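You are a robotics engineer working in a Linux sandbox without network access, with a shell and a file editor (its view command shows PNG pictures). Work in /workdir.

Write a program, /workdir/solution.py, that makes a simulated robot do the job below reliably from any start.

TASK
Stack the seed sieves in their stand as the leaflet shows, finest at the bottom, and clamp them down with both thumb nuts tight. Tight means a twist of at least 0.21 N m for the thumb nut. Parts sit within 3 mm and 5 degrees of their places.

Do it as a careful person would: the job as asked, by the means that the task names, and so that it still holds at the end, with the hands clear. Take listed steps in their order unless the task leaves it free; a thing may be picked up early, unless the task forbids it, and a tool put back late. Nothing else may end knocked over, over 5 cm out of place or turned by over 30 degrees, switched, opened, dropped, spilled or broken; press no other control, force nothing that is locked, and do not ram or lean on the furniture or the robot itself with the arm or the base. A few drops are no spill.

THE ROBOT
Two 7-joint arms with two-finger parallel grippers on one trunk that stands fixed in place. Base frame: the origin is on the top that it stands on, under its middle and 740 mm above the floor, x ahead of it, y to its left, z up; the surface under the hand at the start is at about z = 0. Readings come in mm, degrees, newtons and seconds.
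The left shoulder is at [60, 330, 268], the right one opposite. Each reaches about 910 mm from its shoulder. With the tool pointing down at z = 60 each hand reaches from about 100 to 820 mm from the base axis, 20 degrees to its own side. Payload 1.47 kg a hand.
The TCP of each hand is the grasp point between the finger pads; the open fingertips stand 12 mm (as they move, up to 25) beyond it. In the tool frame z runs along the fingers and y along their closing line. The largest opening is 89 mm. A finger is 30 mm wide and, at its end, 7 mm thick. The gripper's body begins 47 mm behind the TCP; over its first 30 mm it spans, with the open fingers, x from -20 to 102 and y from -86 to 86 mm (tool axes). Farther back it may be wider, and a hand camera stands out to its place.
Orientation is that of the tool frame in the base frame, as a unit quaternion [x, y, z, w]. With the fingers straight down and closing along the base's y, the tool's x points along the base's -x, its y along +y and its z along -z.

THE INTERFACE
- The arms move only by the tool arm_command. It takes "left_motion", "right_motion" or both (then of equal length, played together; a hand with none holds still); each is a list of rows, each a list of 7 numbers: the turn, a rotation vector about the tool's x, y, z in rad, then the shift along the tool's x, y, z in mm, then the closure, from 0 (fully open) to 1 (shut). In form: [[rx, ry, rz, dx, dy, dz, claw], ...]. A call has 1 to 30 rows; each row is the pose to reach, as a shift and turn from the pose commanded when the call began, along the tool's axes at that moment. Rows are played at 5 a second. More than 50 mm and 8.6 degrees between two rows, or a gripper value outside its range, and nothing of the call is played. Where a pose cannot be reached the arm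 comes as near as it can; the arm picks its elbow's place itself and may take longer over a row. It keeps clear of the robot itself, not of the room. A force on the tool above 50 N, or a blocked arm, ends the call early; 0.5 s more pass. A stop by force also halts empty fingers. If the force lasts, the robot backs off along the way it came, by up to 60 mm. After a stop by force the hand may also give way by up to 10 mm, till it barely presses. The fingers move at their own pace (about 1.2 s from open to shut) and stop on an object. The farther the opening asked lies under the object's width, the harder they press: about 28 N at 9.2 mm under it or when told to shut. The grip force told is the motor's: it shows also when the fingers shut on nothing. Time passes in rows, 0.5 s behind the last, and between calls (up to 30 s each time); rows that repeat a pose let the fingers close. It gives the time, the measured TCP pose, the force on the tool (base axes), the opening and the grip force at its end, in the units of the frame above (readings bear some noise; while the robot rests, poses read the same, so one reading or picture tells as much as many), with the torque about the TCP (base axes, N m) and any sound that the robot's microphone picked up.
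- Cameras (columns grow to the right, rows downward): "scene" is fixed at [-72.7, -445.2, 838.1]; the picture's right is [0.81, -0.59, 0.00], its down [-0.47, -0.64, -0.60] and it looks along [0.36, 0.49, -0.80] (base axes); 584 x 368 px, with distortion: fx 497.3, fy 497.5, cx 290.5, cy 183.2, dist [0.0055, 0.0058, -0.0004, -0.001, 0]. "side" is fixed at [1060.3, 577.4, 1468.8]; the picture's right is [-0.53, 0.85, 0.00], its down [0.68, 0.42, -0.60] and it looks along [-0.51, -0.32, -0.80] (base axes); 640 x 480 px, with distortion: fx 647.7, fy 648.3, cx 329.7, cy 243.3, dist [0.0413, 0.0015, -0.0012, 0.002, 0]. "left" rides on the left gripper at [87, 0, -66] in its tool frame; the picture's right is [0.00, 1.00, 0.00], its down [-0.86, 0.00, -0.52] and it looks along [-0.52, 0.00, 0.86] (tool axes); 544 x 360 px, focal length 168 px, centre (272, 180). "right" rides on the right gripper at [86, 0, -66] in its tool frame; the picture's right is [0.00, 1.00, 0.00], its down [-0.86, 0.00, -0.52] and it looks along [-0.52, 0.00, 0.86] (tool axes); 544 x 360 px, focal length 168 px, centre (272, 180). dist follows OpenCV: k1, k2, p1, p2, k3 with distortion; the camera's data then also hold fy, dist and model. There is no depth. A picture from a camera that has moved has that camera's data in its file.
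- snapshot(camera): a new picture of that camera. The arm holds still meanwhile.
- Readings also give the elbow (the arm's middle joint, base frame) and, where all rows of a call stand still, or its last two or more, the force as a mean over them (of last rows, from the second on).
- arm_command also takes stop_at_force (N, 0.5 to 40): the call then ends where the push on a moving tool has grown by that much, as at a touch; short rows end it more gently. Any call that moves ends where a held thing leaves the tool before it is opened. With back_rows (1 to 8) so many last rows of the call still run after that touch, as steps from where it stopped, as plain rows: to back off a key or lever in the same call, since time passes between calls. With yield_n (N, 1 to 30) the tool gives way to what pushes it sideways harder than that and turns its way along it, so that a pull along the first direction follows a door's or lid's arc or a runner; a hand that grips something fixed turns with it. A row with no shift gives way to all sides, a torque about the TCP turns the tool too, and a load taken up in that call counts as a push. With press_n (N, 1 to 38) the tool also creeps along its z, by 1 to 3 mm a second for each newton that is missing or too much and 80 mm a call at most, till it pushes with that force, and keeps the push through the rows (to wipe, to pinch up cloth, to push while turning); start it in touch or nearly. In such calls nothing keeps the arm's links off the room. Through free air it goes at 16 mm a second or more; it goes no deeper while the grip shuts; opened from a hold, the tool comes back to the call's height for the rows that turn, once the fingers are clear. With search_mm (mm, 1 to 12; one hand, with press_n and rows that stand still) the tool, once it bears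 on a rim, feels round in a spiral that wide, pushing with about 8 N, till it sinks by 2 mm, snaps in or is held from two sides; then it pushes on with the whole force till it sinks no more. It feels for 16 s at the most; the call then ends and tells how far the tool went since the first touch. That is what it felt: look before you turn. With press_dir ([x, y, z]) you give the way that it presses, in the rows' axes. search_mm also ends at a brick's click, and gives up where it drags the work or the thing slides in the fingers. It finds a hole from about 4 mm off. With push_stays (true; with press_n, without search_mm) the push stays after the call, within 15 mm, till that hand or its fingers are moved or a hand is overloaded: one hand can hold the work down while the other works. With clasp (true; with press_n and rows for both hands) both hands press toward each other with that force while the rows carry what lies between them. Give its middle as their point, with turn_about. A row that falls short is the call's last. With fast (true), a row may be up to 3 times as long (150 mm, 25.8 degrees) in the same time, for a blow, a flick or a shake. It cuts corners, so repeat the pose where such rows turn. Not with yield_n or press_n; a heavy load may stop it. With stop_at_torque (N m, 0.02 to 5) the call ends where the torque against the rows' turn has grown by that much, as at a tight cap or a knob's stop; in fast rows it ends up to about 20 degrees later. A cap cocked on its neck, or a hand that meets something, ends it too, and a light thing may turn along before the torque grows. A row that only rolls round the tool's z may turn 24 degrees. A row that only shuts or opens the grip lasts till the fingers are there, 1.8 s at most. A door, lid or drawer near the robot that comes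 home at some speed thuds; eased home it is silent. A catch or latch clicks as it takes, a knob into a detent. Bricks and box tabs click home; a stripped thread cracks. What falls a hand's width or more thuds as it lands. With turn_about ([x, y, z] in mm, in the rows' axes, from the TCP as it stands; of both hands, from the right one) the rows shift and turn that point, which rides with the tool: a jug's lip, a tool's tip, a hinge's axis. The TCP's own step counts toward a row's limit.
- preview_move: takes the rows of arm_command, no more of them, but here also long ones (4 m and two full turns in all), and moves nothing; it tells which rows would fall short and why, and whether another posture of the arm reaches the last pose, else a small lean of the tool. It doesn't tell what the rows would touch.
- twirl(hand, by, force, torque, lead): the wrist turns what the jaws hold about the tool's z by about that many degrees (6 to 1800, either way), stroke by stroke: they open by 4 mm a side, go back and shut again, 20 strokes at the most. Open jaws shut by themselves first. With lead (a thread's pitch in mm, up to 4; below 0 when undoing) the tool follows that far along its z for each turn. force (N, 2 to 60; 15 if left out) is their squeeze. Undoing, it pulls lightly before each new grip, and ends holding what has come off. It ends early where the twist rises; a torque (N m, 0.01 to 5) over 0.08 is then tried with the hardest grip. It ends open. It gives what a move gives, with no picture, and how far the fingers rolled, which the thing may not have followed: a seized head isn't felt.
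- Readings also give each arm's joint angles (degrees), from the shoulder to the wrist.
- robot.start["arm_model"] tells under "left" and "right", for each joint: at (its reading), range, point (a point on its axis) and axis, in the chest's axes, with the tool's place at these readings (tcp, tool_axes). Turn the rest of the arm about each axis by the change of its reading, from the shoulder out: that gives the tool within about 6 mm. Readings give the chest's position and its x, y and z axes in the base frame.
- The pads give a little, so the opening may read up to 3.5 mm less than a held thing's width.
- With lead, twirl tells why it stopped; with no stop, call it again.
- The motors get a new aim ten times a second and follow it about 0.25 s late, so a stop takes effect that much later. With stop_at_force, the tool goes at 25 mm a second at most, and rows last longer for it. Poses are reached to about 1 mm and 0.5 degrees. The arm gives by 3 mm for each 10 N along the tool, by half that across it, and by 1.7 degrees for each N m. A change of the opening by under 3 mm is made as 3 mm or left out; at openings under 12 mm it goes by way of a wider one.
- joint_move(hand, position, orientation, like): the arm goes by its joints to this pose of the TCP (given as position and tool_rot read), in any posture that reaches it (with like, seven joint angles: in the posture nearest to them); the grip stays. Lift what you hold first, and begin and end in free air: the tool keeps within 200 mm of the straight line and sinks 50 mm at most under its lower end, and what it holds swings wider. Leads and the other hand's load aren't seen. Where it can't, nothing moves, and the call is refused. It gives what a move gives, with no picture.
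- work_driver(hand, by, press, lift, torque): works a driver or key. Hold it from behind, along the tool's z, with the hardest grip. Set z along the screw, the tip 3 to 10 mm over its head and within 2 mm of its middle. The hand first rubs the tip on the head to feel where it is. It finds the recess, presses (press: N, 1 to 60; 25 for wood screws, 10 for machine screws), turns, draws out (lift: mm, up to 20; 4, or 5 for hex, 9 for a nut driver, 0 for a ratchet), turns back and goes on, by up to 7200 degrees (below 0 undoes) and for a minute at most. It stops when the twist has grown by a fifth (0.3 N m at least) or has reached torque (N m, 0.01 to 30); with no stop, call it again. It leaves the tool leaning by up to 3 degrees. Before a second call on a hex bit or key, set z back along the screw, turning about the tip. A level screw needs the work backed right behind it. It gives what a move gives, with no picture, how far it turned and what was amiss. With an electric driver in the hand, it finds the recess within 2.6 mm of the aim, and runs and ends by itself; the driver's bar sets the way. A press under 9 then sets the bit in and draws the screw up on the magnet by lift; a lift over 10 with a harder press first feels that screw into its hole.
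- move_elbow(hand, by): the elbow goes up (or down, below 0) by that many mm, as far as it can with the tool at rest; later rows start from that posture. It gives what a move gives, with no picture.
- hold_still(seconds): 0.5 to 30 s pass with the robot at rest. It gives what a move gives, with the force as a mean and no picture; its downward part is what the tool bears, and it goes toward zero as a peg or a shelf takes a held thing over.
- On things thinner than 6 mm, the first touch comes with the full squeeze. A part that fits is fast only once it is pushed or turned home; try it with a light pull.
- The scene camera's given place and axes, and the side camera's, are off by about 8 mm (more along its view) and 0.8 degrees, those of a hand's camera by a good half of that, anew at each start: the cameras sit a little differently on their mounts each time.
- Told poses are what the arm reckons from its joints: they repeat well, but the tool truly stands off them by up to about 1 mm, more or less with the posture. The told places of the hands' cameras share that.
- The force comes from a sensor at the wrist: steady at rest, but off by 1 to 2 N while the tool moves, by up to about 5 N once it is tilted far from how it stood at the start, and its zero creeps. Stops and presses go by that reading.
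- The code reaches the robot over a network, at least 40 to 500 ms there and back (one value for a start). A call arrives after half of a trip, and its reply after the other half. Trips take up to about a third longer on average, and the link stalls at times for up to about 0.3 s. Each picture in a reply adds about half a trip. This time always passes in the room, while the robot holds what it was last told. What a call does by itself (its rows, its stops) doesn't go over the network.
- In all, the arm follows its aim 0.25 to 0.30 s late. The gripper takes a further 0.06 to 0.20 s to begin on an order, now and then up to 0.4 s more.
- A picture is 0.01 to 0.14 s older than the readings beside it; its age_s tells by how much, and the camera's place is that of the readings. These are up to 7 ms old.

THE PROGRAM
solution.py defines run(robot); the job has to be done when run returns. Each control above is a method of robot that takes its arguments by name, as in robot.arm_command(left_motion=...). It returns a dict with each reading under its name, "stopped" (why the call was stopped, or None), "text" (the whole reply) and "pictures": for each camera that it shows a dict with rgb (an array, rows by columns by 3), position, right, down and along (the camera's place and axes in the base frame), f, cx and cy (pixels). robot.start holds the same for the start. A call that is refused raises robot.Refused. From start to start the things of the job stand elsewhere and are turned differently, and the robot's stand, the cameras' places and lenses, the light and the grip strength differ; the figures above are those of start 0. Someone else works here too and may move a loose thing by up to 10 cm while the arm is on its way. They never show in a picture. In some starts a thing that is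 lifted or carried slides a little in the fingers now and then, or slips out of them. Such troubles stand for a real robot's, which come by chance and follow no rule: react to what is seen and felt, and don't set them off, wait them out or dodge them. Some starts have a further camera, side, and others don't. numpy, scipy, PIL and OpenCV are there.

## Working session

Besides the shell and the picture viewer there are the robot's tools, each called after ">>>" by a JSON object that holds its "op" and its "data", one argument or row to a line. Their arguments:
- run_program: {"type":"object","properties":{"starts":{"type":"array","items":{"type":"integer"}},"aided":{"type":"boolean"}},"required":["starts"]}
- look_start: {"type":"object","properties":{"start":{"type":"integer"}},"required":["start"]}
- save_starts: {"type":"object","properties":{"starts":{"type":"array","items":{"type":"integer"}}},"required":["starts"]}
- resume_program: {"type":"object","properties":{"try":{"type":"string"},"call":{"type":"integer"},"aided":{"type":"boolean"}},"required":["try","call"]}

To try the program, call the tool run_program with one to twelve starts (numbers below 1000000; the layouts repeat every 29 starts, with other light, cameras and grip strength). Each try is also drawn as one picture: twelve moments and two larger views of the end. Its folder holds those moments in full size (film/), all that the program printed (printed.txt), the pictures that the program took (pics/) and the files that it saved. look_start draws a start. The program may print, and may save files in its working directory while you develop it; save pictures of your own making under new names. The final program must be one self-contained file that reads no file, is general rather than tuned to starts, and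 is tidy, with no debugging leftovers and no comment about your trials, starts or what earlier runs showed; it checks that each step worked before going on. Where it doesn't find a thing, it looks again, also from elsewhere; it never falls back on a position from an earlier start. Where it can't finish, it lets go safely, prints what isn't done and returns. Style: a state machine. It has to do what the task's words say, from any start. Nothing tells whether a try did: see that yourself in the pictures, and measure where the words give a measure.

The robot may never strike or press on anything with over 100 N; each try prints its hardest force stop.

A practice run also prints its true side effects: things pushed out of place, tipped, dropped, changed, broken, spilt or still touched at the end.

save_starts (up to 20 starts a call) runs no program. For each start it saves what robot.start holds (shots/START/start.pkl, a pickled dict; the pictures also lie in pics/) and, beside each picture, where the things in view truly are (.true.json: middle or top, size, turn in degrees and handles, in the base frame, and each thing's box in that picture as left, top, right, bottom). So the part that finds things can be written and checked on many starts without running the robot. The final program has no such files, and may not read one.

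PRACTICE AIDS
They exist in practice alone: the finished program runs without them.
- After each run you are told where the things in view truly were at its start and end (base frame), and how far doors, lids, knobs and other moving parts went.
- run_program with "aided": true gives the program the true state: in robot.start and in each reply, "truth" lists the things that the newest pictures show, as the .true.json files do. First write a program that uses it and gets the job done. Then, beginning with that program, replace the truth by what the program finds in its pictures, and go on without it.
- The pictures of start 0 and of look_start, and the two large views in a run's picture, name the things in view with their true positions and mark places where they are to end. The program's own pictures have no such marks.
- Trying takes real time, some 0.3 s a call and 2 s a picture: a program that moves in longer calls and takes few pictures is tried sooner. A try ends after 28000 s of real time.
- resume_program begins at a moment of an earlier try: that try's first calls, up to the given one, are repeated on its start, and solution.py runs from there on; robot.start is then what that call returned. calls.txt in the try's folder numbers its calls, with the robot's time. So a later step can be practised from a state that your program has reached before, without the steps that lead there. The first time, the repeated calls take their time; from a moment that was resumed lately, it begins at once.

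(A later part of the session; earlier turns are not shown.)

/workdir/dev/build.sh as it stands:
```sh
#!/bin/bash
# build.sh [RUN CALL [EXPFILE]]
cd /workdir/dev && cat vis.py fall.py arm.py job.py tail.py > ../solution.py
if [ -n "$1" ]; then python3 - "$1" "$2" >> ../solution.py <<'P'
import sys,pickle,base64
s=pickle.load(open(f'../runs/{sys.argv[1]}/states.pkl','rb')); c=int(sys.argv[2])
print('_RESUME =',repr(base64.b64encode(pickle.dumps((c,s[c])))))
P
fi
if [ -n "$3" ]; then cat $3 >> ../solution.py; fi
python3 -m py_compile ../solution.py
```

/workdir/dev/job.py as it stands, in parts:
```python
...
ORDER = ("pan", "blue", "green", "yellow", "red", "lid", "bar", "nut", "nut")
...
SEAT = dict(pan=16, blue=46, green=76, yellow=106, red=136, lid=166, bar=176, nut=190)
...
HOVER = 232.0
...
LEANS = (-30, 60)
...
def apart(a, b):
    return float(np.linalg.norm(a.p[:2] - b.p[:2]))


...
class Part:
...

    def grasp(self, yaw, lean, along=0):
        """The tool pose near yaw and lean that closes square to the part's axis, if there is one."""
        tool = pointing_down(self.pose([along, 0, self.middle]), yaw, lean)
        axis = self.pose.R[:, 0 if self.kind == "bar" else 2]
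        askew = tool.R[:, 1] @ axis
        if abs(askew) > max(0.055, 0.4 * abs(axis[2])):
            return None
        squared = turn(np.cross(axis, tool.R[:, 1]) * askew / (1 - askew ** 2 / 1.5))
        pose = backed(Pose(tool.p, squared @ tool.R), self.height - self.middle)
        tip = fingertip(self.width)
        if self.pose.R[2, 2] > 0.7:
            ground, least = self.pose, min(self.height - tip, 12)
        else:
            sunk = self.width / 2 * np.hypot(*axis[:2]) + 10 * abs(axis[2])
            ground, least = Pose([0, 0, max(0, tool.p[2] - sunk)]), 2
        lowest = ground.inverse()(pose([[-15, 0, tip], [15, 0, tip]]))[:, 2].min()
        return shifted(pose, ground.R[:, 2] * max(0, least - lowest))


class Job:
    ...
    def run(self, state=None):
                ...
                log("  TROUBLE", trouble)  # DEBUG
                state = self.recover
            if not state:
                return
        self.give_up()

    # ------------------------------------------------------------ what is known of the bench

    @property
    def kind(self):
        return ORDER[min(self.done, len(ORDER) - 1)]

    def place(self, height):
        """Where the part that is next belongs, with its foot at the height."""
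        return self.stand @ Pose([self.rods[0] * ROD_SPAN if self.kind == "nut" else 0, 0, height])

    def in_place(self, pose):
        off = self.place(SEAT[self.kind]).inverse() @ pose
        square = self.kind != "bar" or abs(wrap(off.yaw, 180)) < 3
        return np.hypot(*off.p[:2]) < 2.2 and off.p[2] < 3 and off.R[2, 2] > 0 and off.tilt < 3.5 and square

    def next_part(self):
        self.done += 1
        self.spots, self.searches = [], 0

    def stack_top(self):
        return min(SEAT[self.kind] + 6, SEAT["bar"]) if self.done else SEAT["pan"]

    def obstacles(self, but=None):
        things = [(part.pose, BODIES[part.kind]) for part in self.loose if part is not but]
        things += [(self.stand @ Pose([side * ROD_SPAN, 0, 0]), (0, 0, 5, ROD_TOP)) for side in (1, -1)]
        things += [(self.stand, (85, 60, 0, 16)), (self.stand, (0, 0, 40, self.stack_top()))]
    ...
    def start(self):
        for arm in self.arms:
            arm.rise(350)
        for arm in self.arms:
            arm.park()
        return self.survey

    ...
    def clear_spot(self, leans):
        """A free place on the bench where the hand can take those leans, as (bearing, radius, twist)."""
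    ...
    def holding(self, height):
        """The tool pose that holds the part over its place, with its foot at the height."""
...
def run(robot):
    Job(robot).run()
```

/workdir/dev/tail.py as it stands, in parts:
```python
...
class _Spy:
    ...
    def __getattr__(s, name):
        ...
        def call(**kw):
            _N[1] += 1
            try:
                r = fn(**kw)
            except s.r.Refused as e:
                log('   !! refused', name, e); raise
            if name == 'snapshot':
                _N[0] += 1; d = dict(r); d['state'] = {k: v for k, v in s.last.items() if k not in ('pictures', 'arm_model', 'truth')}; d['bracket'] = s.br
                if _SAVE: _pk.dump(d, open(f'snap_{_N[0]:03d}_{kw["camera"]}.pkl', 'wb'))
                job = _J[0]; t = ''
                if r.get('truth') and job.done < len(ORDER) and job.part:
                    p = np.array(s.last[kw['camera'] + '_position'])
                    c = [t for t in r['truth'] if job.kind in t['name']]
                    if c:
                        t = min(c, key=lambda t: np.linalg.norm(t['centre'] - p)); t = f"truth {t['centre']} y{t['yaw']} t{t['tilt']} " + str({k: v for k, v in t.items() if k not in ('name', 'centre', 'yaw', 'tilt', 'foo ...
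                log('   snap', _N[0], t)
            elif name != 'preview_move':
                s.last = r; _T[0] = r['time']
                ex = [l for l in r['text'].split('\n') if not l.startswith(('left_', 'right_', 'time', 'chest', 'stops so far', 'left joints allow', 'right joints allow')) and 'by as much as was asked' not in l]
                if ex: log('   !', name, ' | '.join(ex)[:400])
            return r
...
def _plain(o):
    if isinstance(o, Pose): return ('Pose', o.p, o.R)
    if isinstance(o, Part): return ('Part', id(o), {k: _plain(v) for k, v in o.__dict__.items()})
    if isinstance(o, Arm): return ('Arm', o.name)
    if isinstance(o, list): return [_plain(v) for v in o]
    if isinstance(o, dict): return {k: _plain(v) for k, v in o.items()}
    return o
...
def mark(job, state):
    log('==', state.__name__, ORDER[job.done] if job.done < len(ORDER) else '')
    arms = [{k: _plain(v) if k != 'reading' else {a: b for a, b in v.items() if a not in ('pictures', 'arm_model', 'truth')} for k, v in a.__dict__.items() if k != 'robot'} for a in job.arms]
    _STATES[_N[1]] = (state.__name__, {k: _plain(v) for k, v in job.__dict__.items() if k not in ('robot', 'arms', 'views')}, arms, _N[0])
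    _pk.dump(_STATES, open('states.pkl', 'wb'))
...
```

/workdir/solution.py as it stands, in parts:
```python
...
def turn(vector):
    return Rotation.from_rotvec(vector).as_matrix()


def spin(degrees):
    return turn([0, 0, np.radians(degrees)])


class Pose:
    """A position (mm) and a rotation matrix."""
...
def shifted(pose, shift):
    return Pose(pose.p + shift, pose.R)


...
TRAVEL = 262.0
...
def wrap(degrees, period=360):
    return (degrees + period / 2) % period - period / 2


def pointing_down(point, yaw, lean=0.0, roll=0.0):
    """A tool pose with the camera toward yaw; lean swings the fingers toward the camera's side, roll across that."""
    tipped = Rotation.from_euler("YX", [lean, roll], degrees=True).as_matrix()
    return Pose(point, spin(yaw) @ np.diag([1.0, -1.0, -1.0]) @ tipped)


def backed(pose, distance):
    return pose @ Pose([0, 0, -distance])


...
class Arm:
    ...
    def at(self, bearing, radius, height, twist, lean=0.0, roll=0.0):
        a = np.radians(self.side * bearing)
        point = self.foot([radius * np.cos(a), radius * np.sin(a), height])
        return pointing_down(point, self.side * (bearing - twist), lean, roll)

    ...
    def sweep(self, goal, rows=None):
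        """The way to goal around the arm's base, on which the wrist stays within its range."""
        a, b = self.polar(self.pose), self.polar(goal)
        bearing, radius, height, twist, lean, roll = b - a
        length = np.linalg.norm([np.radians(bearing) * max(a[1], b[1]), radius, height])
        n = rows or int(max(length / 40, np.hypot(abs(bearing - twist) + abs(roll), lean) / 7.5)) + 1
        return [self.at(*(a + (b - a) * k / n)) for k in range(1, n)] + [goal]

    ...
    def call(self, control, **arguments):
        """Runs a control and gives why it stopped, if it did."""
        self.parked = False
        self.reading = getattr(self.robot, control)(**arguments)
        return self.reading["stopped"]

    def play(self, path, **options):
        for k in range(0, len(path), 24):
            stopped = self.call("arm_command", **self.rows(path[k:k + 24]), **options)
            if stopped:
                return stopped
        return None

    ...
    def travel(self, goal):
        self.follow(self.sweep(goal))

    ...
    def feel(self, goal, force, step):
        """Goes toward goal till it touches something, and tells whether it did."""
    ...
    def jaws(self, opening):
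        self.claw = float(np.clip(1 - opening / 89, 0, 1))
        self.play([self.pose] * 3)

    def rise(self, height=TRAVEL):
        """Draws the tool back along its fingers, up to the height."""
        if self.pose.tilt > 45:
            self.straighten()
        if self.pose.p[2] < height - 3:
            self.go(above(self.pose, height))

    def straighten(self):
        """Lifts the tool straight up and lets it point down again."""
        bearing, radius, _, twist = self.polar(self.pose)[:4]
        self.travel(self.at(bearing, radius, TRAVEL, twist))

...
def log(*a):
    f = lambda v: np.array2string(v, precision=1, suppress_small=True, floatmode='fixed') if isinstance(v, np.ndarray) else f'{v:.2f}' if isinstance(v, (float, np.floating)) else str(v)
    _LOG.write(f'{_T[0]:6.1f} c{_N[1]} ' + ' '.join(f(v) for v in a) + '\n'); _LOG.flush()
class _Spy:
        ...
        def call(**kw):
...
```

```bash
                nearest = [view for view in nearest if view.sees(pose.p)][:4]
                pose, agreed = fit(nearest, kind, pose, on_bench(kind), (8, 5, 3, 2)) if nearest else (pose, 0)
                log("  found", kind, pose.p, pose.yaw, score, agreed)  # DEBUG
                if agreed > 0.35:
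                    return pose
        return None

    def find_missing(self, views):
        """Adds to the loose parts those that the views show, and tells whether all are known now."""
        wanted = ORDER[self.done:]
        for view in views:
            self.hide_stack(view)
        for kind in sorted(wanted, key=lambda name: name == "pan"):
            if sum(part.kind == kind for part in self.loose) < wanted.count(kind):
                pose = self.find(views, kind, [part.pose for part in self.loose] + [self.stand])
                if pose:
                    self.loose.append(Part(kind, pose))
        return len(self.loose) == len(wanted)

    def likely_spots(self, views):
        """Where the next part may lie if it has fallen: on top of the stack, or at what looks most like it."""
        obstacles = self.obstacles()
        spots = [pose for _, pose in candidates(views, "fallen " + self.kind, 12)
                 if gaps(pose([[0, 0, 25]]), obstacles)[0] > 0 and apart(pose, self.nearest_arm(pose).foot) < 720]
        log("  spots", *[spot.p[:2] for spot in spots[:3]])  # DEBUG
        return spots[:1] + [self.stand @ Pose([0, 0, SEAT[self.kind]])] + spots[1:3]

    def watch_neighbours(self, view):
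        """Follows the things near the hand that have been moved, and tells whether there were any."""
        moved = False
        self.hide_stack(view)
        for part in self.loose:
            if part is not self.part and apart(part.pose, view.tool) < 260 and view.sees(part.pose.p):
                pose, agreed = fit([view], part.kind, part.pose, on_bench(part.kind))
                if agreed < 0.4:
                    pose = self.find([view], part.kind, [other.pose for other in self.loose if other is not part])
                if pose and 10 < apart(pose, part.pose) < 130:
                    log("  MOVED", part.kind, part.pose.p, pose.p)  # DEBUG
                    part.pose, moved = pose, True
        return moved

    def hide_stack(self, view):
        view.hide(self.stand(stacked(circle(41, 16), circle(41, self.stack_top() + 4))))
        if self.kind == "nut":
            view.hide(self.stand(stacked(rectangle(73, 17, SEAT["bar"]), rectangle(73, 17, ROD_TOP + 15))))

    def see_stand(self, views):
        """Measures the stand anew, past the stack and the held part."""
        for view in views:
            self.hide_stack(view)
            view.hide((view.tool @ self.grip)(stacked(OUTLINES[self.kind][0][0], circle(BODIES[self.kind][2], 0))))
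        pose, agreed = fit(views, "stand", self.stand, [5, 5, 0, 0, 0, 2], (6, 3, 2))
        if self.kind != "nut":
            pose = fit(views, "stand with rods", pose, [5, 5, 0, 0, 0, 2], (3, 2, 2))[0]
        log("  stand", pose.p, pose.yaw, agreed)  # DEBUG
        if agreed < 0.7:
            raise Trouble("the stand is not where it was")
        self.stand = pose

    def nearest_arm(self, pose):
        return min(self.arms, key=lambda arm: apart(pose, arm.foot))

    def use(self, arm):
        for other in self.arms:
            if other is not arm:
                other.park()
        self.arm = arm

    def askew(self, point, twist=30):
        """A tool pose at the point, near the twist, so turned that the hand passes between the rods."""
        poses = [pointing_down(point, self.stand.yaw + off) for off in (32, -32, 148, -148)]
        return min(poses, key=lambda pose: abs(self.arm.polar(pose)[3] - twist))

    def look_from(self, stations):
        views = []
        for arm in sorted(self.arms, key=lambda arm: arm is not self.arm):
            self.use(arm)
            for station in stations:
                arm.travel(arm.at(*station))
                views.append(arm.look())
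        return views

    def look_round(self, spot):
        """Views of a spot from four sides, each from as low as the hand keeps clear."""
        self.use(self.nearest_arm(spot))
        arm, views = self.arm, []
        hand, obstacles = hand_points(89), self.obstacles()
        bearing, radius = arm.polar(spot)[:2]
        top = max(TRAVEL, spot.p[2] + 100)
        for twist in ALL_ROUND:
            station = arm.at(bearing, np.clip(radius, 230, 600), top, twist).moved([25, 0, 0, 0, 0, 0])
            arm.travel(station)
            while station.p[2] > spot.p[2] + 125 and clearance(backed(station, -15)(hand), obstacles) > 20:
                station = backed(station, -15)
            arm.go(station)
            views.append(arm.look())
            arm.rise(top)
        return views

    # ------------------------------------------------------------ states: looking

    def start(self):
        for arm in self.arms:
            arm.rise(350)
        for arm in self.arms:
            arm.park()
        return self.survey

    def survey(self):
        """Finds the stand, the leaflet and all parts that are still loose, from more places if need be."""
        views, untouched = [], self.part is None
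        known = [part for part in self.loose if part.sure and part.standing]
        for stations in STATIONS:
            views += self.look_from(stations)
            stand = self.find(views, "stand")
            if stand:
                half_turns = round(((self.stand or stand).yaw - stand.yaw) / 180)
                self.stand, self.loose = stand.moved([0, 0, 0, 0, 0, 180 * half_turns]), []
                for arm in sorted(self.arms, key=lambda arm: arm is not self.arm):
                    if not arm.calibrated:
                        views += self.calibrate(arm)
                self.leaflet = self.find(views, "leaflet") or self.leaflet
                if self.find_missing(views):
                    break
        if not stand:
            print("The stand is not to be seen.")
            return self.give_up
        for part in self.loose:
            part.sure = untouched or any(old.kind == part.kind and apart(old.pose, part.pose) < 5 for old in known)
        self.spots = self.likely_spots(views)
        return self.choose

    def calibrate(self, arm):
        """Finds how a camera truly sits on its hand, from views of the stand all round."""
        self.use(arm)
        views = []
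        bearing, radius = arm.polar(self.stand)[:2]
        for twist in ALL_ROUND:
            arm.travel(arm.at(bearing, radius, 280, twist))
            views.append(arm.look())
        slack = [5, 5, 5, 0.5, 0.5, 0.5]
        stand = fit(views, "stand", self.stand, on_bench("stand"), (10, 6, 3, 2), slack + [0, 0])[0]
        stand, agreed = fit(views, "stand with rods", stand, on_bench("stand"), (7, 4, 3, 2, 2), slack + [0.2, 0.2])
        log("  mount", arm.mount, stand.p, stand.yaw, agreed)  # DEBUG
        if agreed < 0.75:
            arm.mount[:] = 0
            raise Trouble("the views of the stand disagree")
        self.stand, arm.calibrated = stand, True
        return views

    def inspect(self):
        """Looks closely at the next place where the part may lie, and finds out how it lies there."""
        kind = self.kind
        doubtful = [part for part in self.loose if part.kind == kind and not part.sure]
        if doubtful:
            self.loose.remove(doubtful[0])
            self.spots.insert(0, doubtful[0].pose)
        if not self.spots:
            self.searches += 1
            return self.survey if self.searches <= MOST_SEARCHES else self.give_up
        spot = self.spots.pop(0)
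        views, obstacles = self.look_round(spot), self.obstacles()
        on_top = spot.p[2] > 10
        if not on_top:
            for view in views:
                self.hide_stack(view)
        spread = (70 if kind == "nut" else 30) if on_top else 20
        across = np.arange(-spread, spread + 1, 4 if kind == "nut" else 5)
        points = spot.p + list(product(across, across, MIDDLE[kind] + np.arange(-15, 36, 5)))
        points = points[(points[:, 2] > 3) & (gaps(points, obstacles) > (4 if kind == "nut" else -2))]
        pose, agreed = fit_lying(views, kind, points) if len(points) else (spot, 0)
        log("  lying", pose.p, pose.R[:, 2] * 100, agreed, getattr(right_way_round, "s", ""))  # DEBUG
        if agreed > 0.5 and gaps(pose([[0, 0, MIDDLE[kind]]]), obstacles)[0] > -3:
            if kind != "nut" and self.in_place(pose):
                self.next_part()
            else:
                self.loose.insert(0, Part(kind, pose, sure=True))
        return self.choose

    # ------------------------------------------------------------ states: fetching a part

    def grasps(self, part):
        """The grasps that keep the hand clear, best first, as (arm, tool pose)."""
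        hand, obstacles = hand_points(part.opening), self.obstacles(but=part)
        alongs = (0, -20, 20, -40, 40) if part.kind == "bar" else (0,)
        for leans, reach in (([0], 580), ([-15, 15], 580), ([-22, 22], 580), ([-30, 30], 580), ([0, 15, 30], 760)):
            options = []
            for yaw, lean, along in product(range(0, 360, 6), leans, alongs):
                pose = part.grasp(yaw, lean, along)
                if not pose:
                    continue
                way = (0, 40, 80, 130, 190) if pose.tilt > 1 else (0,)
                gap = clearance(stacked(*[backed(pose, distance)(hand) for distance in way]), obstacles)
                for arm in self.arms:
                    _, radius, _, twist, _, roll = arm.polar(pose)
                    if gap > 3 and abs(twist) < 140 and (90 if lean else 195) < radius < reach:
                        cost = 4 * max(0, 20 - gap) + 0.1 * abs(twist - 30) + 0.15 * radius + 2 * abs(along) + abs(roll)
                        options.append((cost, arm, pose))
            for _, arm, pose in sorted(options, key=lambda option: option[0])[:24]:
                yield arm, pose

    def choose(self):
        for arm in self.arms:
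            arm.park()
        if self.done == len(ORDER):
            return self.tighten
        parts = [part for part in self.loose if part.kind == self.kind and part.sure]
        if len(parts) < ORDER[self.done:].count(self.kind):
            return self.inspect
        for self.part in parts:
            for arm, pose in self.grasps(self.part):
                if not any(alike(pose, tried) for tried in self.tried) and arm.can_fetch(pose):
                    self.tried.append(pose)
                    self.arm, self.grasp = arm, pose
                    log("  grasp", self.kind, arm.name, arm.polar(pose))  # DEBUG
                    return self.approach
        self.tried = []
        raise Trouble("there is no room to grasp the part")

    def follow_part(self, views):
        """Adds a view, corrects a standing part's place and the grasp by it, and tells whether the part has stayed."""
        part = self.part
        views.append(self.arm.look())
        if not part.standing:
            return True
        pose, agreed = fit(views[-1:], part.kind, part.pose, on_bench(part.kind))
        log("  seen", pose.p, pose.yaw, agreed)  # DEBUG
        if agreed < 0.4 or apart(pose, part.pose) > (3.5 if len(views) > 1 else 10):
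            return False
        pose = fit(views, part.kind, pose, on_bench(part.kind), (2, 2))[0]
        self.grasp, part.pose = pose @ part.pose.inverse() @ self.grasp, pose
        return True

    def approach(self):
        arm, views = self.arm, []
        arm.claw = 1 - self.part.opening / 89
        arm.travel(above(self.grasp, max(TRAVEL, self.grasp.p[2] + 60)))
        if not self.follow_part(views):
            return self.look_again
        if self.watch_neighbours(views[0]):
            return self.choose
        arm.go(backed(self.grasp, 60))
        if not self.follow_part(views):
            return self.look_again
        arm.settle(backed(self.grasp, 45), 0.6 if self.kind == "nut" else 1.0)
        if arm.feel(self.grasp, 6, 5) or not self.follow_part(views):
            return self.look_again
        return self.take

    def look_again(self):
        """The part is not where it was: looks for it from above."""
        self.arm.rise()
        self.loose.remove(self.part)
        if not self.part.standing:
            return self.survey
        view = self.arm.look()
        self.watch_neighbours(view)
        self.find_missing([view])
        return self.choose

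    def close_on_part(self):
        arm, part = self.arm, self.part
        arm.jaws(0)
        if arm.opening < 8 or part.standing and abs(arm.opening - part.width) > 4:
            raise Trouble(f"the fingers shut to {arm.opening:.0f} mm")
        self.grip = arm.pose.inverse() @ part.pose

    def take(self):
        arm, part = self.arm, self.part
        self.close_on_part()
        self.loose.remove(part)
        self.tried = []
        if not part.standing:
            return self.move_aside
        tool = arm.look().tool
        yaw = tool.yaw + 180 * round((part.pose.yaw - tool.yaw) / 180) if part.kind == "bar" else tool.yaw
        self.grip = tool.inverse() @ Pose(part.pose.p, spin(yaw))
        self.grip.p[1] = 0
        log("  grip", self.grip.p, arm.opening)  # DEBUG
        arm.rise()
        self.see_held(arm.look())
        return self.move_aside if self.grasp.tilt > 1 else self.carry

    def see_held(self, view):
        """Measures how the part sits in the fingers, and tells whether that will do for setting it in place."""
        kind, held = self.kind, view.tool @ self.grip
        slack = dict(bar=[8, 1, 8, 0, 4, 1], nut=[0.5, 0.5, 8, 0, 0, 0]).get(kind, [8, 1, 8, 0, 4, 0])
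        pose, agreed = fit([view], kind, held, slack, (5, 3, 2))
        if agreed < 0.8:
            fits = [fit([view], kind, shifted(held, [0, 0, -drop]), slack, (6, 4, 3, 2)) for drop in range(0, 21, 4)]
            pose, agreed = max(fits, key=lambda result: result[1])
        seen = view.tool.inverse() @ pose
        log("  held", seen.p - self.grip.p, seen.tilt, agreed, self.arm.opening)  # DEBUG
        if agreed < 0.5 or abs(self.arm.opening - self.part.width) > 4:
            return False
        if kind == "bar" or np.linalg.norm(seen.p - self.grip.p) > (1.2 if kind == "nut" else 2.2):
            self.grip = seen
        return seen.tilt < 4 and seen.p[2] < self.part.height + 14

    def let_go(self):
        self.arm.jaws(self.part.opening)
        self.grip = None
        self.arm.go(backed(self.arm.pose, 45))

    # ------------------------------------------------------------ states: setting a part aside, the right way up

    def resting_lean(self):
        """The lean at which to set the held part down, and the lean at which to take it anew if it is not yet upright.

        A part rests on either end or on its side. The lid rests aslant on its knob, and rights itself from far over.
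        """
        step, leeway = (142, 55) if self.kind == "lid" else (90, 10)
        x, _, z = self.grip.R[:, 2]
        middle = np.mean(LEANS)
        upright = wrap(np.degrees(np.arctan2(x, -z)) - middle)
        steps = max(0, np.ceil((abs(upright) - (LEANS[1] - middle) - leeway) / step))
        lean = np.clip(middle + upright - np.sign(upright) * steps * step, *LEANS)
        return lean, LEANS[int(upright < 0)] if steps else None

    def clear_spot(self, leans):
        """A free place on the bench where the hand can take those leans, as (bearing, radius, twist)."""
        arm, hand, obstacles = self.arm, hand_points(89), self.obstacles()
        now = arm.polar(arm.pose)

        def room(place):
            spot = arm.at(*place, 0, 0)
            inside = abs(spot.p[1]) < 440 and spot.p[0] > 180
            return inside * (min(gaps(spot.p[None], obstacles)[0], 130) - 0.05 * apart(spot, arm.pose))

        places = sorted(product(range(-60, 21, 8), range(250, 551, 25)), key=room, reverse=True)
        for bearing, radius in places[:40]:
            for twist in sorted((-130, -90, -45, 0, 45, 90, 130), key=lambda twist: abs(twist - now[3])):
                low = [arm.at(bearing, radius, 24, twist, lean) for lean in leans]
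                if all(gaps(pose(hand), obstacles).min() > 25 for pose in low):
                    way = arm.sweep(arm.at(bearing, radius, TRAVEL, twist, now[4]), 6)
                    if arm.reaches(way + [shifted(low[0], [0, 0, 60])] + low):
                        return bearing, radius, twist
        raise Trouble("there is no clear spot for the part")

    def move_aside(self):
        """Stands the held part upright on a clear spot. Where one turn of the hand won't do, it changes grip there."""
        arm, part = self.arm, self.part
        if self.kind == "nut" and apart(arm.pose, self.place(0)) < 8 and self.holds_fast():
            return self.run_down
        arm.rise(max(TRAVEL, min(arm.pose.p[2] + 45, 290)))
        lean, anew = self.resting_lean()
        bearing, radius, twist = self.clear_spot([lean] if anew is None else [lean, LEANS[0], 15, LEANS[1], 15])
        arm.travel(arm.at(bearing, radius, TRAVEL, twist, arm.polar(arm.pose)[4]))
        while True:
            log("  set down", lean, anew, bearing, radius, twist, arm.opening)  # DEBUG
            arm.travel(arm.at(bearing, radius, 85, twist, lean))
            arm.feel(arm.at(bearing, radius, 12, twist, lean), 5, 2.5)
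            part.pose = arm.pose @ self.grip
            if anew is None:
                break
            arm.jaws(part.opening)
            self.grip = None
            arm.follow([part.grasp(part.pose.yaw * 0 + arm.pose.yaw, between) or arm.pose for between in np.linspace(lean, anew, 14)])
            self.close_on_part()
            arm.go(shifted(arm.pose, [0, 0, 85 - arm.pose.p[2]]))
            lean, anew = self.resting_lean()
        if self.kind == "bar" and arm.opening < 22:
            arm.jaws(part.opening)
            arm.go(shifted(arm.pose, [0, 0, 46 - arm.pose.p[2]]))
            arm.go(arm.pose.moved([0, 38, 0, 0, 0, 0]))
        self.let_go()
        arm.straighten()
        unharmed = part.sure and part.standing
        self.loose.append(Part(part.kind, levelled(part.pose), unharmed))
        return self.choose if unharmed else self.survey

    # ------------------------------------------------------------ states: stacking

    def holding(self, height):
        """The tool pose that holds the part over its place, with its foot at the height."""
        place = self.place(height)
        if self.kind == "bar":
            poses = [place @ Pose([0, 0, 0], spin(off)) @ self.grip.inverse() for off in (0, 180)]
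            return min(poses, key=lambda pose: abs(self.arm.polar(pose)[3] - 30))
        tool = self.askew(place.p, -90 * self.arm.side if self.kind == "nut" else 30)
        return shifted(tool, -tool.R @ self.grip.p)

    def carry(self):
        """Brings the part over the stand. For the rods, the stand is measured from two opposite sides."""
        arm, views = self.arm, []
        if self.done == ORDER.index("nut"):
            self.rods.sort(key=lambda side: apart(self.stand @ Pose([side * ROD_SPAN, 0, 0]), arm.foot))
        stations = [self.holding(HOVER)]
        if self.kind in ("bar", "nut"):
            last = self.askew(self.stand([0, 0, TRAVEL + 10]), -90 * arm.side)
            stations = [last.moved([0, 0, 0, 0, 0, 180]), last]
        for station in stations:
            arm.travel(station)
            views.append(arm.look())
            if not self.see_held(views[-1]):
                raise Trouble("the part has shifted in the fingers")
        self.see_stand(views)
        arm.travel(self.holding(HOVER))
        return self.seat

    def seat(self):
        """Lowers the part by feel. Where it lands on an edge, tries again a little way off, all round."""
        arm, kind = self.arm, self.kind
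        narrow = kind in ("bar", "nut")
        edge = ROD_TOP + 1 if narrow else SEAT[kind] + 6
        home, leeway = (NUT_ENTRY, 1.5) if kind == "nut" else (SEAT[kind], 3.2)
        arm.go(self.holding(edge + 22))
        for offset in stacked(np.zeros((2, 3)), circle(1.3, 0, n=6), circle(2.6, 0, n=9)):
            if not self.see_held(arm.look()):
                raise Trouble("the part has shifted in the fingers")
            arm.settle(shifted(self.holding(edge + 4), offset), 0.45 if narrow else 0.7)
            touched = arm.feel(shifted(self.holding(home - 4), offset), 3, 1 if kind == "nut" else 2)
            foot = (arm.pose @ self.grip).p
            log("  seat", kind, touched, self.place(0).inverse()(foot), arm.reading[arm.name + "_ft_force"])  # DEBUG
            if not touched:
                break
            if foot[2] < home + leeway and (kind != "nut" or self.thread_takes()):
                return self.run_down if kind == "nut" else self.check
            arm.go(backed(arm.pose, edge + 8 - foot[2]))
        raise Trouble("the part does not go into its place")

    def holds_fast(self):
        """Tries the held nut with a light pull."""
        arm, home = self.arm, self.arm.pose
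        fast = arm.feel(backed(home, 4), 4, 1)
        log("  pull", fast, arm.pose.p - home.p)  # DEBUG
        if fast:
            arm.go(home)
        return fast

    def thread_takes(self):
        """Gives the held nut half a turn, and tells whether it is on the thread then."""
        arm, start = self.arm, self.arm.pose
        turns = [start.moved([0, 0, PITCH * angle / 360, 0, 0, angle]) for angle in range(0, 181, 15)]
        arm.play(turns[1:], stop_at_torque=0.15)
        if self.holds_fast():
            return True
        arm.go(backed(arm.pose, 4))
        arm.travel(self.holding(ROD_TOP + 6))
        return False

    def check(self):
        """Lets go and looks whether the part sits in its place."""
        kind = self.kind
        self.let_go()
        place = self.place(SEAT[kind])
        pose, agreed = fit([self.arm.look()], kind, place, [4, 4, 3, 2, 2, 2 * (kind == "bar")], (6, 3, 2, 2))
        log("  check", (place.inverse() @ pose).p, pose.tilt, agreed)  # DEBUG
        if agreed > 0.5 and self.in_place(pose):
            self.next_part()
        else:
            self.loose.append(Part(kind, place))
        return self.choose

    # ------------------------------------------------------------ states: clamping

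    def twirl(self, by, **options):
        """Turns the nut between the fingers. Gives how far they rolled, and whether it came up tight."""
        rolled = 0.0
        while by - rolled >= 10:
            stopped = self.arm.call("twirl", hand=self.arm.name, by=round(min(by - rolled, 900)), lead=PITCH, **options)
            rolled += max(1.0, self.arm.reading["fingers rolled"])
            if stopped:
                slipped_at = re.search(r"at about ([\d.]+) N m", stopped)
                if not slipped_at and "twist" not in stopped:
                    raise Trouble(stopped)
                return rolled, float(slipped_at[1]) >= LEAST_TWIST if slipped_at else "asked" in stopped
        return rolled, False

    def see_nut(self, slack=(0.5, 0.5, 5)):
        """Where the nut is on its rod."""
        pose, agreed = fit([self.arm.look()], "nut", self.place(SEAT["nut"]), [*slack, 0, 0, 0], (8, 5, 3, 2))
        log("  nut", self.place(0).inverse()(pose.p), agreed)  # DEBUG
        if agreed < 0.4:
            raise Trouble("the nut is not seen on its rod")
        return pose.p

    def reach_nut(self, slack):
        """Brings the open fingers of the nearer hand round the nut on the rod, and gives the nut's height."""
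        self.use(self.nearest_arm(self.place(0)))
        arm = self.arm
        arm.park()
        arm.claw = 1 - GRIPS["nut"][1] / 89
        arm.travel(self.askew(self.place(TRAVEL + 10).p, -90 * arm.side))
        foot = self.see_nut(slack)
        grasp = self.askew(foot + [0, 0, GRIPS["nut"][2]], -90 * arm.side)
        arm.settle(backed(grasp, 25), 0.7)
        if arm.feel(grasp, 6, 4):
            raise Trouble("the fingers met something over the nut")
        return foot[2]

    def run_down(self):
        """Screws the nut down till just short of the bar, which would tip under one nut alone."""
        height = NUT_ENTRY - PITCH / 2
        if not (self.part.sure and self.part.standing) or self.grip.p[2] > self.part.height + 4:
            self.let_go()
            height = self.reach_nut((1, 1, 6))
        self.grip = None
        self.twirl((height - SEAT["nut"] - 0.3) / PITCH * 360)
        self.let_go()
        if self.see_nut()[2] > SEAT["nut"] + 3.5:
            raise Trouble("the nut has not come down")
        self.next_part()
        self.rods.reverse()
        return self.choose

    def tighten(self):
        """Tightens the nuts alternately, till one is tight and the other then gives no more."""
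        self.reach_nut((2, 2, 2))
        other_tight, self.tight = self.tight, False
        rolled, self.tight = self.twirl(300, torque=TIGHT)
        self.let_go()
        self.see_nut()
        self.rods.reverse()
        return self.finish if other_tight and self.tight and rolled < 25 else self.choose

    def finish(self):
        self.arm.park()
        print("The sieves are stacked and both nuts are tight.")

    # ------------------------------------------------------------ states: when a step fails

    def recover(self):
        """Sets aside what the hand still holds, and takes stock anew."""
        arm = self.arm
        arm.play([arm.pose] * 5)
        if self.grip and arm.opening > 8:
            self.part.sure = False
            return self.move_aside
        self.grip = None
        if self.part and not arm.parked and arm.pose.p[2] < TRAVEL - 3:
            arm.jaws(max(arm.opening, self.part.opening))
        arm.park()
        return self.survey

    def give_up(self):
        print(f"Not done: {', '.join(ORDER[self.done:] + ('tightening the nuts',))}.")
        try:
            if self.grip:
                self.arm.feel(shifted(self.arm.pose, [0, 0, 12 - self.arm.pose.p[2]]), 5, 5)
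                self.let_go()
            for arm in self.arms:
                arm.park()
        except (Trouble, self.robot.Refused) as trouble:
            print(f"The hands could not be drawn back: {trouble}")


def run(robot):
    Job(robot).run()
P
python3 - <<'P'
def sub(f,*pairs):
    s=open(f).read()
    for a,b in pairs:
        assert s.count(a)==1,(f,s.count(a),a)
        s=s.replace(a,b)
    open(f,'w').write(s)
sub('/workdir/dev/arm.py',
('''        self.base = np.array([60.0, 330.0 * self.side])''','''        self.foot = Pose([60, 330 * self.side, 0])'''),
('''[*(self.base + radius * np.array([np.cos(a), np.sin(a)])), height]''','''self.foot([radius * np.cos(a), radius * np.sin(a), height])'''),
('''        x, y = pose.p[:2] - self.base''','''        x, y, _ = pose.p - self.foot.p'''))
sub('/workdir/dev/job.py',
('''            arm.follow([part.grasp(part.pose.yaw * 0 + arm.pose.yaw, between) or arm.pose for between in np.linspace(lean, anew, 14)])
''','''            arm.follow([part.grasp(arm.pose.yaw, between) for between in np.linspace(lean, anew, 14)])
'''),
('''        self.grip = arm.pose.inverse() @ part.pose

''','''        self.grip = arm.pose.inverse() @ part.pose
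        self.grip.R = turn(np.cross(self.grip.R[:, 2], [0, -1, 0]) * self.grip.R[1, 2]) @ self.grip.R

'''))
P
sed -i 's/cat vis.py arm.py job.py tail.py/cat vis.py fall.py arm.py job.py tail.py/' build.sh; ./build.sh; python3 t2.py nut | head -12
cat > t5.py <<'P'
import numpy as np
np.set_printoptions(precision=2,suppress=True)
g={'__name__':'offline'}; exec(open('/workdir/solution.py').read(),g); globals().update({k:v for k,v in g.items() if k!='__name__'})
for kind,roll,z in [('blue',20,5),('blue',90,39),('blue',180,36),('nut',180,23),('nut',90,15.2),('lid',142,30)]:
    p=Part(kind,Pose([0,0,z],turn([np.radians(roll),0,0])))
    for yaw,lean in ((90,0),(90,-30),(90,60),(40,0),(0,0)):
        G=p.grasp(yaw,lean)
        if G: print(kind,roll,yaw,lean,G.p,round(G.R[:,1]@p.pose.R[:,2],4),round(G(hand_points(p.width))[:,2].min(),1))
P
python3 t5.py
```

```text
6 nut 180 178 a=0.96 [ 0.5 -0.3  1.4] [100.  55.]
7 nut 180 179 a=0.93 [ 0.4 -0.3 -0.7] [100.  55.]
14 nut 0 0 a=0.54 [ 1.7 -1.3 -0.2] [55.    7.29]
15 nut 90 90 a=0.84 [-0.3 -0.9 -0.4] [58.33  0.  ]
22 nut 0 1 a=0.85 [-0.8  0.8 -1.3] [55.    9.38]
23 nut 0 90 a=0.82 [0.1 1.3 3. ] [41.67 33.33]
30 nut 180 176 a=0.75 [-0.3 -0.1  1.6] [96.88 55.  ]
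31 nut 180 179 a=0.96 [-0.2 -0.2  1.6] [100.  55.]
39 nut 180 180 a=0.96 [-0.9  0.6  1.6] [100.  55.]
47 nut 0 1 a=0.96 [-0.4 -1.   0.1] [55.  0.]
blue 20 90 0 [ 0.   -9.71 35.68] 0.0 19.4
blue 20 90 -30 [ 0.   -8.64 37.7 ] 0.0 16.1
blue 20 90 60 [ -0.   -13.99  35.92] 0.0 14.8
blue 20 40 0 [  0.68 -10.03  34.33] 0.0001 6.8
blue 20 0 0 [ 0.   -9.57 31.31] 0.0005 0.3
blue 90 90 0 [  0. -24.  43.] -0.0 26.8
blue 90 90 -30 [  0.   -22.    42.46] -0.0 20.9
blue 90 90 60 [  0.   -27.46  41.  ] -0.0 19.9
blue 180 90 0 [-0.   -0.   20.25] 0.0 4.0
blue 180 90 -30 [ 0.    2.   25.57] 0.0 4.0
blue 180 90 60 [-0.   -3.46 25.11] 0.0 4.0
blue 180 40 0 [-0.   -0.   20.25] -0.0 4.0
blue 180 0 0 [ 0.   -0.   20.25] 0.0 4.0
nut 180 90 0 [-0.   -0.   26.45] 0.0 2.0
nut 180 90 -30 [ 0.    8.   30.67] 0.0 2.0
nut 180 90 60 [ -0.   -13.86  27.22] 0.0 2.0
nut 180 40 0 [-0.   -0.   26.45] -0.0 2.0
nut 180 0 0 [ 0.    0.   26.45] 0.0 2.0
nut 90 90 0 [  0.  -14.   31.2] -0.0 6.7
nut 90 90 -30 [ 0.   -6.   30.67] -0.0 2.0
nut 90 90 60 [  0.   -27.86  27.22] -0.0 2.0
lid 142 90 0 [-0.   -4.93 27.7 ] 0.0 11.4
lid 142 90 -30 [-0.   -2.93 27.16] 0.0 5.6
lid 142 90 60 [-0.   -8.39 25.7 ] 0.0 4.6
```

```bash
cd /workdir/dev; cat > ed.py <<'P'
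def sub(f,*pairs):
    f='/workdir/dev/'+f; s=open(f).read()
    for a,b in pairs:
        assert s.count(a)==1,(f,s.count(a),a)
        s=s.replace(a,b)
    open(f,'w').write(s)
P
python3 - <<'P'
from ed import sub
sub('job.py',
('''    def grasp(self, yaw, lean, along=0):
        """The tool pose near yaw and lean that closes square to the part's axis, if there is one."""
        tool = pointing_down(self.pose([along, 0, self.middle]), yaw, lean)
        axis = self.pose.R[:, 0 if self.kind == "bar" else 2]
        askew = tool.R[:, 1] @ axis
        if abs(askew) > max(0.055, 0.4 * abs(axis[2])):
            return None
        squared = turn(np.cross(axis, tool.R[:, 1]) * askew / (1 - askew ** 2 / 1.5))
        pose = backed(Pose(tool.p, squared @ tool.R), self.height - self.middle)
''','''    @property
    def axis(self):
        return self.pose.R[:, 0 if self.kind == "bar" else 2]

    def yaws(self):
        """The yaws of the hand at which the fingers close nearly square to the part's axis."""
        return [yaw for yaw in range(0, 360, 6)
                if abs(spin(yaw)[:, 1] @ self.axis) < max(0.055, 0.4 * abs(self.axis[2]))]

    def grasp(self, yaw, lean, along=0):
        """The tool pose near yaw and lean that closes square to the axis, with the fingertips off the ground."""
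        tool, axis = pointing_down(self.pose([along, 0, self.middle]), yaw, lean), self.axis
        normal = np.cross(axis, tool.R[:, 1])
        squared = turn(normal / np.linalg.norm(normal) * np.arcsin(tool.R[:, 1] @ axis))
        pose = backed(Pose(tool.p, squared @ tool.R), self.height - self.middle)
'''),
('''product(range(0, 360, 6), leans, alongs):
                pose = part.grasp(yaw, lean, along)
                if not pose:
                    continue
''','''product(part.yaws(), leans, alongs):
                pose = part.grasp(yaw, lean, along)
'''),
('''        self.grip.R = turn(np.cross(self.grip.R[:, 2], [0, -1, 0]) * self.grip.R[1, 2]) @ self.grip.R
''',''),
('''        step, leeway = (142, 55) if self.kind == "lid" else (90, 10)
        x, _, z = self.grip.R[:, 2]
        middle = np.mean(LEANS)
        upright = wrap(np.degrees(np.arctan2(x, -z)) - middle)
        steps = max(0, np.ceil((abs(upright) - (LEANS[1] - middle) - leeway) / step))
        lean = np.clip(middle + upright - np.sign(upright) * steps * step, *LEANS)
        return lean, LEANS[int(upright < 0)] if steps else None
''','''        step, leeway = (142, 58) if self.kind == "lid" else (90, 25)
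        x, _, z = self.grip.R[:, 2]
        upright = wrap(np.degrees(np.arctan2(x, -z)) - np.mean(LEANS)) + np.mean(LEANS)
        beyond = upright - np.clip(upright, *LEANS)
        if abs(beyond) < leeway:
            return upright - beyond, None
        steps = np.sign(beyond) * np.ceil((abs(beyond) - 8) / step)
        return np.clip(upright - steps * step, *LEANS), LEANS[int(beyond < 0)]
'''),
('''        arm.rise(max(TRAVEL, min(arm.pose.p[2] + 45, 290)))
''','''        arm.rise()
'''),
('''if self.part and not arm.parked and arm.pose''','''if self.part and arm.pose'''))
P
./build.sh; python3 t5.py | sed -n 4,5p
cat > exp_mis.py <<'E'
MOST_STEPS = 900
def _EXP(job):
    """Gives each part a mishap on its way, once."""
    rng = np.random.default_rng(int(job.robot.start['left_position'][0] * 10) + _SEED)
    real = job.carry; had = set()
    def carry():
        arm = job.arm
        if job.done in had or job.kind not in _KINDS: return real()
        had.add(job.done)
        mode = rng.choice(_MODES.get(job.kind, _MODES['']))
        log('MISHAP', job.kind, mode); print('*', job.kind, mode)
        if mode in ('flip', 'side'):
            if job.kind in ('lid', 'bar'):
                b, r, tw = job.clear_spot([0, 60]); arm.travel(arm.at(b, r, TRAVEL, tw))
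                if job.kind == 'bar': goal = arm.at(b, r, 110, tw, 0, 80)
                else: goal = arm.at(b, r, 150, tw, 88)
                arm.play(arm.sweep(goal)); arm.jaws(89); job.grip = None; arm.straighten(); return job.recover
            a = 180 if mode == 'flip' else rng.choice([90, -90])
            job.grip = job.grip @ Pose([0, 0, job.part.middle], turn([0, np.radians(a), 0])) @ Pose([0, 0, -job.part.middle])
            job.part.sure = False; job.part.standing = False
            real_grasp = job.part.grasp
            def grasp(yaw, lean, along=0):
                fake = job.part.pose
                job.part.pose = fake @ Pose([0, 0, job.part.middle], turn([0, -np.radians(a), 0])) @ Pose([0, 0, -job.part.middle])
                g = real_grasp(yaw, lean); job.part.pose = fake
                return g
            job.part.grasp = grasp
            return job.move_aside
        if mode == 'top':
            goal = shifted(job.holding(HOVER), [*rng.normal(0, 3, 2), 0]); arm.travel(goal)
        elif mode == 'off':
            a = rng.uniform(0, 6.3); goal = shifted(job.holding(HOVER), [5 * np.cos(a), 5 * np.sin(a), 0]); arm.travel(goal)
            arm.feel(shifted(goal, [0, 0, SEAT[job.kind] - HOVER]), 3, 5)
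        else:
            path = arm.sweep(job.holding(HOVER), 60); d = rng.uniform(60, 125) if mode == 'near' else rng.uniform(100, 250)
            goal = min(path, key=lambda p: abs(apart(p, job.stand) - d)); arm.travel(goal)
        arm.jaws(89); job.grip = None; arm.call('hold_still', seconds=1.5)
        return job.recover
    job.carry = carry
    job.tighten = job.finish
    job.run()
_SEED = 0; _KINDS = ORDER
_MODES = {'': ['flip', 'side', 'near', 'top', 'off'], 'lid': ['flip', 'near', 'off'], 'bar': ['side', 'near', 'top'], 'nut': ['flip', 'side', 'near', 'top']}
E
cat exp_mis.py >> ../solution.py; python3 -m py_compile ../solution.py
```

```text
blue 20 40 0 [  0.68 -10.03  34.33] 0.0 6.8
blue 20 0 0 [ 0.   -9.58 31.31] 0.0 0.3
```

>>> {"op": "run_program", "data": {
  "starts": [23,24],
  "aided": true
}}

```text
start 23: the program ran to its end; ended at 0 s after 0 calls; force stops 0; side effects: none; picture: runs/026_start23/film.png
truly, at the start (base frame, mm): catch pan middle [436.0, -324.0, 18.0], turned -97.0 degrees; blue seed sieve middle [268.0, 297.0, 18.0], turned -125.0 degrees; green seed sieve middle [479.0, -164.0, 18.0], turned 161.0 degrees; yellow seed sieve middle [422.0, 181.0, 18.0], turned -149.0 degrees; red seed sieve middle [297.0, -194.0, 18.0], turned -101.0 degrees; sieve lid middle [271.0, 157.0, 18.0], turned -57.0 degrees; clamp bar middle [158.0, -21.0, 7.0], turned -124.0 degrees; thumb nut middle [198.0, -351.0, 12.0], turned 174.0 degrees; thumb nut middle [404.0, 301.0, 12.0], turned 84.0 degrees; seed sieve leaflet middle [667.0, 69.0, 133.0], turned -84.0 degrees; sieve stand middle [370.0, 0.0, 100.0], turned -90.0 degrees
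truly, at the end (base frame, mm): catch pan middle [436.0, -324.0, 18.0], turned -97.0 degrees; blue seed sieve middle [268.0, 297.0, 18.0], turned -125.0 degrees; green seed sieve middle [479.0, -164.0, 18.0], turned 161.0 degrees; yellow seed sieve middle [422.0, 181.0, 18.0], turned -149.0 degrees; red seed sieve middle [297.0, -194.0, 18.0], turned -101.0 degrees; sieve lid middle [271.0, 157.0, 18.0], turned -57.0 degrees; clamp bar middle [158.0, -21.0, 7.0], turned -124.0 degrees; thumb nut middle [198.0, -351.0, 12.0], turned 174.0 degrees; thumb nut middle [404.0, 301.0, 12.0], turned 84.0 degrees; seed sieve leaflet middle [667.0, 69.0, 133.0], turned -84.0 degrees; sieve stand middle [370.0, 0.0, 100.0], turned -90.0 degrees
EXC 0 .dump(_STATES, open('states.pkl', 'wb'))
    ~~~~~~~~^^^^^^^^^^^^^^^^^^^^^^^^^^^^^^^^^^^
AttributeError: Can't get local object '_EXP.<locals>.carry'

start 24: the program ran to its end; ended at 0 s after 0 calls; force stops 0; side effects: none; picture: runs/026_start24/film.png
truly, at the start (base frame, mm): catch pan middle [414.0, -292.0, 18.0], turned 101.0 degrees; blue seed sieve middle [247.0, 436.0, 18.0], turned -44.0 degrees; green seed sieve middle [434.0, -130.0, 18.0], turned 99.0 degrees; yellow seed sieve middle [328.0, 217.0, 18.0], turned -54.0 degrees; red seed sieve middle [153.0, -94.0, 18.0], turned -99.0 degrees; sieve lid middle [155.0, 27.0, 18.0], turned -73.0 degrees; clamp bar middle [100.0, 203.0, 7.0], turned -46.0 degrees; thumb nut middle [224.0, -293.0, 12.0], turned 167.0 degrees; thumb nut middle [352.0, 327.0, 12.0], turned 114.0 degrees; seed sieve leaflet middle [617.0, 52.0, 133.0], turned -96.0 degrees; sieve stand middle [320.0, 50.0, 100.0], turned -90.0 degrees
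truly, at the end (base frame, mm): catch pan middle [414.0, -292.0, 18.0], turned 101.0 degrees; blue seed sieve middle [247.0, 436.0, 18.0], turned -44.0 degrees; green seed sieve middle [434.0, -130.0, 18.0], turned 99.0 degrees; yellow seed sieve middle [328.0, 217.0, 18.0], turned -54.0 degrees; red seed sieve middle [153.0, -94.0, 18.0], turned -99.0 degrees; sieve lid middle [155.0, 27.0, 18.0], turned -73.0 degrees; clamp bar middle [100.0, 203.0, 7.0], turned -46.0 degrees; thumb nut middle [224.0, -293.0, 12.0], turned 167.0 degrees; thumb nut middle [352.0, 327.0, 12.0], turned 114.0 degrees; seed sieve leaflet middle [617.0, 52.0, 133.0], turned -96.0 degrees; sieve stand middle [320.0, 50.0, 100.0], turned -90.0 degrees
EXC 0 .dump(_STATES, open('states.pkl', 'wb'))
    ~~~~~~~~^^^^^^^^^^^^^^^^^^^^^^^^^^^^^^^^^^^
AttributeError: Can't get local object '_EXP.<locals>.carry'
```

```bash
cd /workdir/dev; python3 - <<'P'
from ed import sub
sub('tail.py',
("{k: _plain(v) for k, v in o.__dict__.items()})","{k: _plain(v) for k, v in o.__dict__.items() if not type(v).__name__ in ('function', 'method')})"),
("if k not in ('robot', 'arms', 'views')}","if k not in ('robot', 'arms', 'views') and type(v).__name__ not in ('function', 'method')}"),
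("if r.get('truth') and job.done < len(ORDER) and job.part:","if r.get('truth') and job.done < len(ORDER) and job.part and 1:"))
P
./build.sh; cat exp_mis.py >> ../solution.py; python3 -m py_compile ../solution.py
```

```text
(no output)
```

>>> {"op": "run_program", "data": {
  "starts": [23,24],
  "aided": true
}}

```text
start 23: the program ran to its end; ended at 3000 s after 1426 calls; force stops 0; side effects: none; picture: runs/027_start23/film.png
truly, at the start (base frame, mm): catch pan middle [436.0, -324.0, 18.0], turned -97.0 degrees; blue seed sieve middle [268.0, 297.0, 18.0], turned -125.0 degrees; green seed sieve middle [479.0, -164.0, 18.0], turned 161.0 degrees; yellow seed sieve middle [422.0, 181.0, 18.0], turned -149.0 degrees; red seed sieve middle [297.0, -194.0, 18.0], turned -101.0 degrees; sieve lid middle [271.0, 157.0, 18.0], turned -57.0 degrees; clamp bar middle [158.0, -21.0, 7.0], turned -124.0 degrees; thumb nut middle [198.0, -351.0, 12.0], turned 174.0 degrees; thumb nut middle [404.0, 301.0, 12.0], turned 84.0 degrees; seed sieve leaflet middle [667.0, 69.0, 133.0], turned -84.0 degrees; sieve stand middle [370.0, 0.0, 100.0], turned -90.0 degrees
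truly, at the end (base frame, mm): catch pan middle [371.0, -1.0, 34.0], turned -60.0 degrees; blue seed sieve middle [371.0, -1.0, 64.0], turned -122.0 degrees; green seed sieve middle [372.0, -1.0, 94.0], turned 176.0 degrees; yellow seed sieve middle [371.0, -1.0, 124.0], turned -157.0 degrees; red seed sieve middle [371.0, -2.0, 154.0], turned -102.0 degrees; sieve lid middle [372.0, -1.0, 183.0], turned -127.0 degrees; clamp bar middle [371.0, 0.0, 183.0], turned -90.0 degrees; thumb nut middle [370.0, -57.0, 202.0], turned 46.0 degrees; thumb nut middle [370.0, 57.0, 202.0], turned 12.0 degrees
* pan flip
* blue near
* green side
* yellow flip
* red top
* lid flip
* bar near
* nut side
* nut flip
The sieves are stacked and both nuts are tight.
END 9 2999

start 24: the program ran to its end; ended at 3007 s after 1433 calls; force stops 0; side effects: none; picture: runs/027_start24/film.png
truly, at the start (base frame, mm): catch pan middle [414.0, -292.0, 18.0], turned 101.0 degrees; blue seed sieve middle [247.0, 436.0, 18.0], turned -44.0 degrees; green seed sieve middle [434.0, -130.0, 18.0], turned 99.0 degrees; yellow seed sieve middle [328.0, 217.0, 18.0], turned -54.0 degrees; red seed sieve middle [153.0, -94.0, 18.0], turned -99.0 degrees; sieve lid middle [155.0, 27.0, 18.0], turned -73.0 degrees; clamp bar middle [100.0, 203.0, 7.0], turned -46.0 degrees; thumb nut middle [224.0, -293.0, 12.0], turned 167.0 degrees; thumb nut middle [352.0, 327.0, 12.0], turned 114.0 degrees; seed sieve leaflet middle [617.0, 52.0, 133.0], turned -96.0 degrees; sieve stand middle [320.0, 50.0, 100.0], turned -90.0 degrees
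truly, at the end (base frame, mm): catch pan middle [320.0, 50.0, 34.0], turned 116.0 degrees; blue seed sieve middle [320.0, 50.0, 64.0], turned -106.0 degrees; green seed sieve middle [320.0, 49.0, 94.0], turned 127.0 degrees; yellow seed sieve middle [319.0, 49.0, 124.0], turned -79.0 degrees; red seed sieve middle [319.0, 50.0, 154.0], turned -86.0 degrees; sieve lid middle [320.0, 50.0, 183.0], turned 2.0 degrees; clamp bar middle [320.0, 49.0, 183.0], turned -90.0 degrees; thumb nut middle [320.0, -7.0, 202.0], turned 106.0 degrees; thumb nut middle [320.0, 107.0, 202.0], turned 24.0 degrees
* pan flip
* blue flip
* green side
* yellow side
* red near
* lid off
* bar side
* nut flip
* nut side
The sieves are stacked and both nuts are tight.
END 9 3006
```

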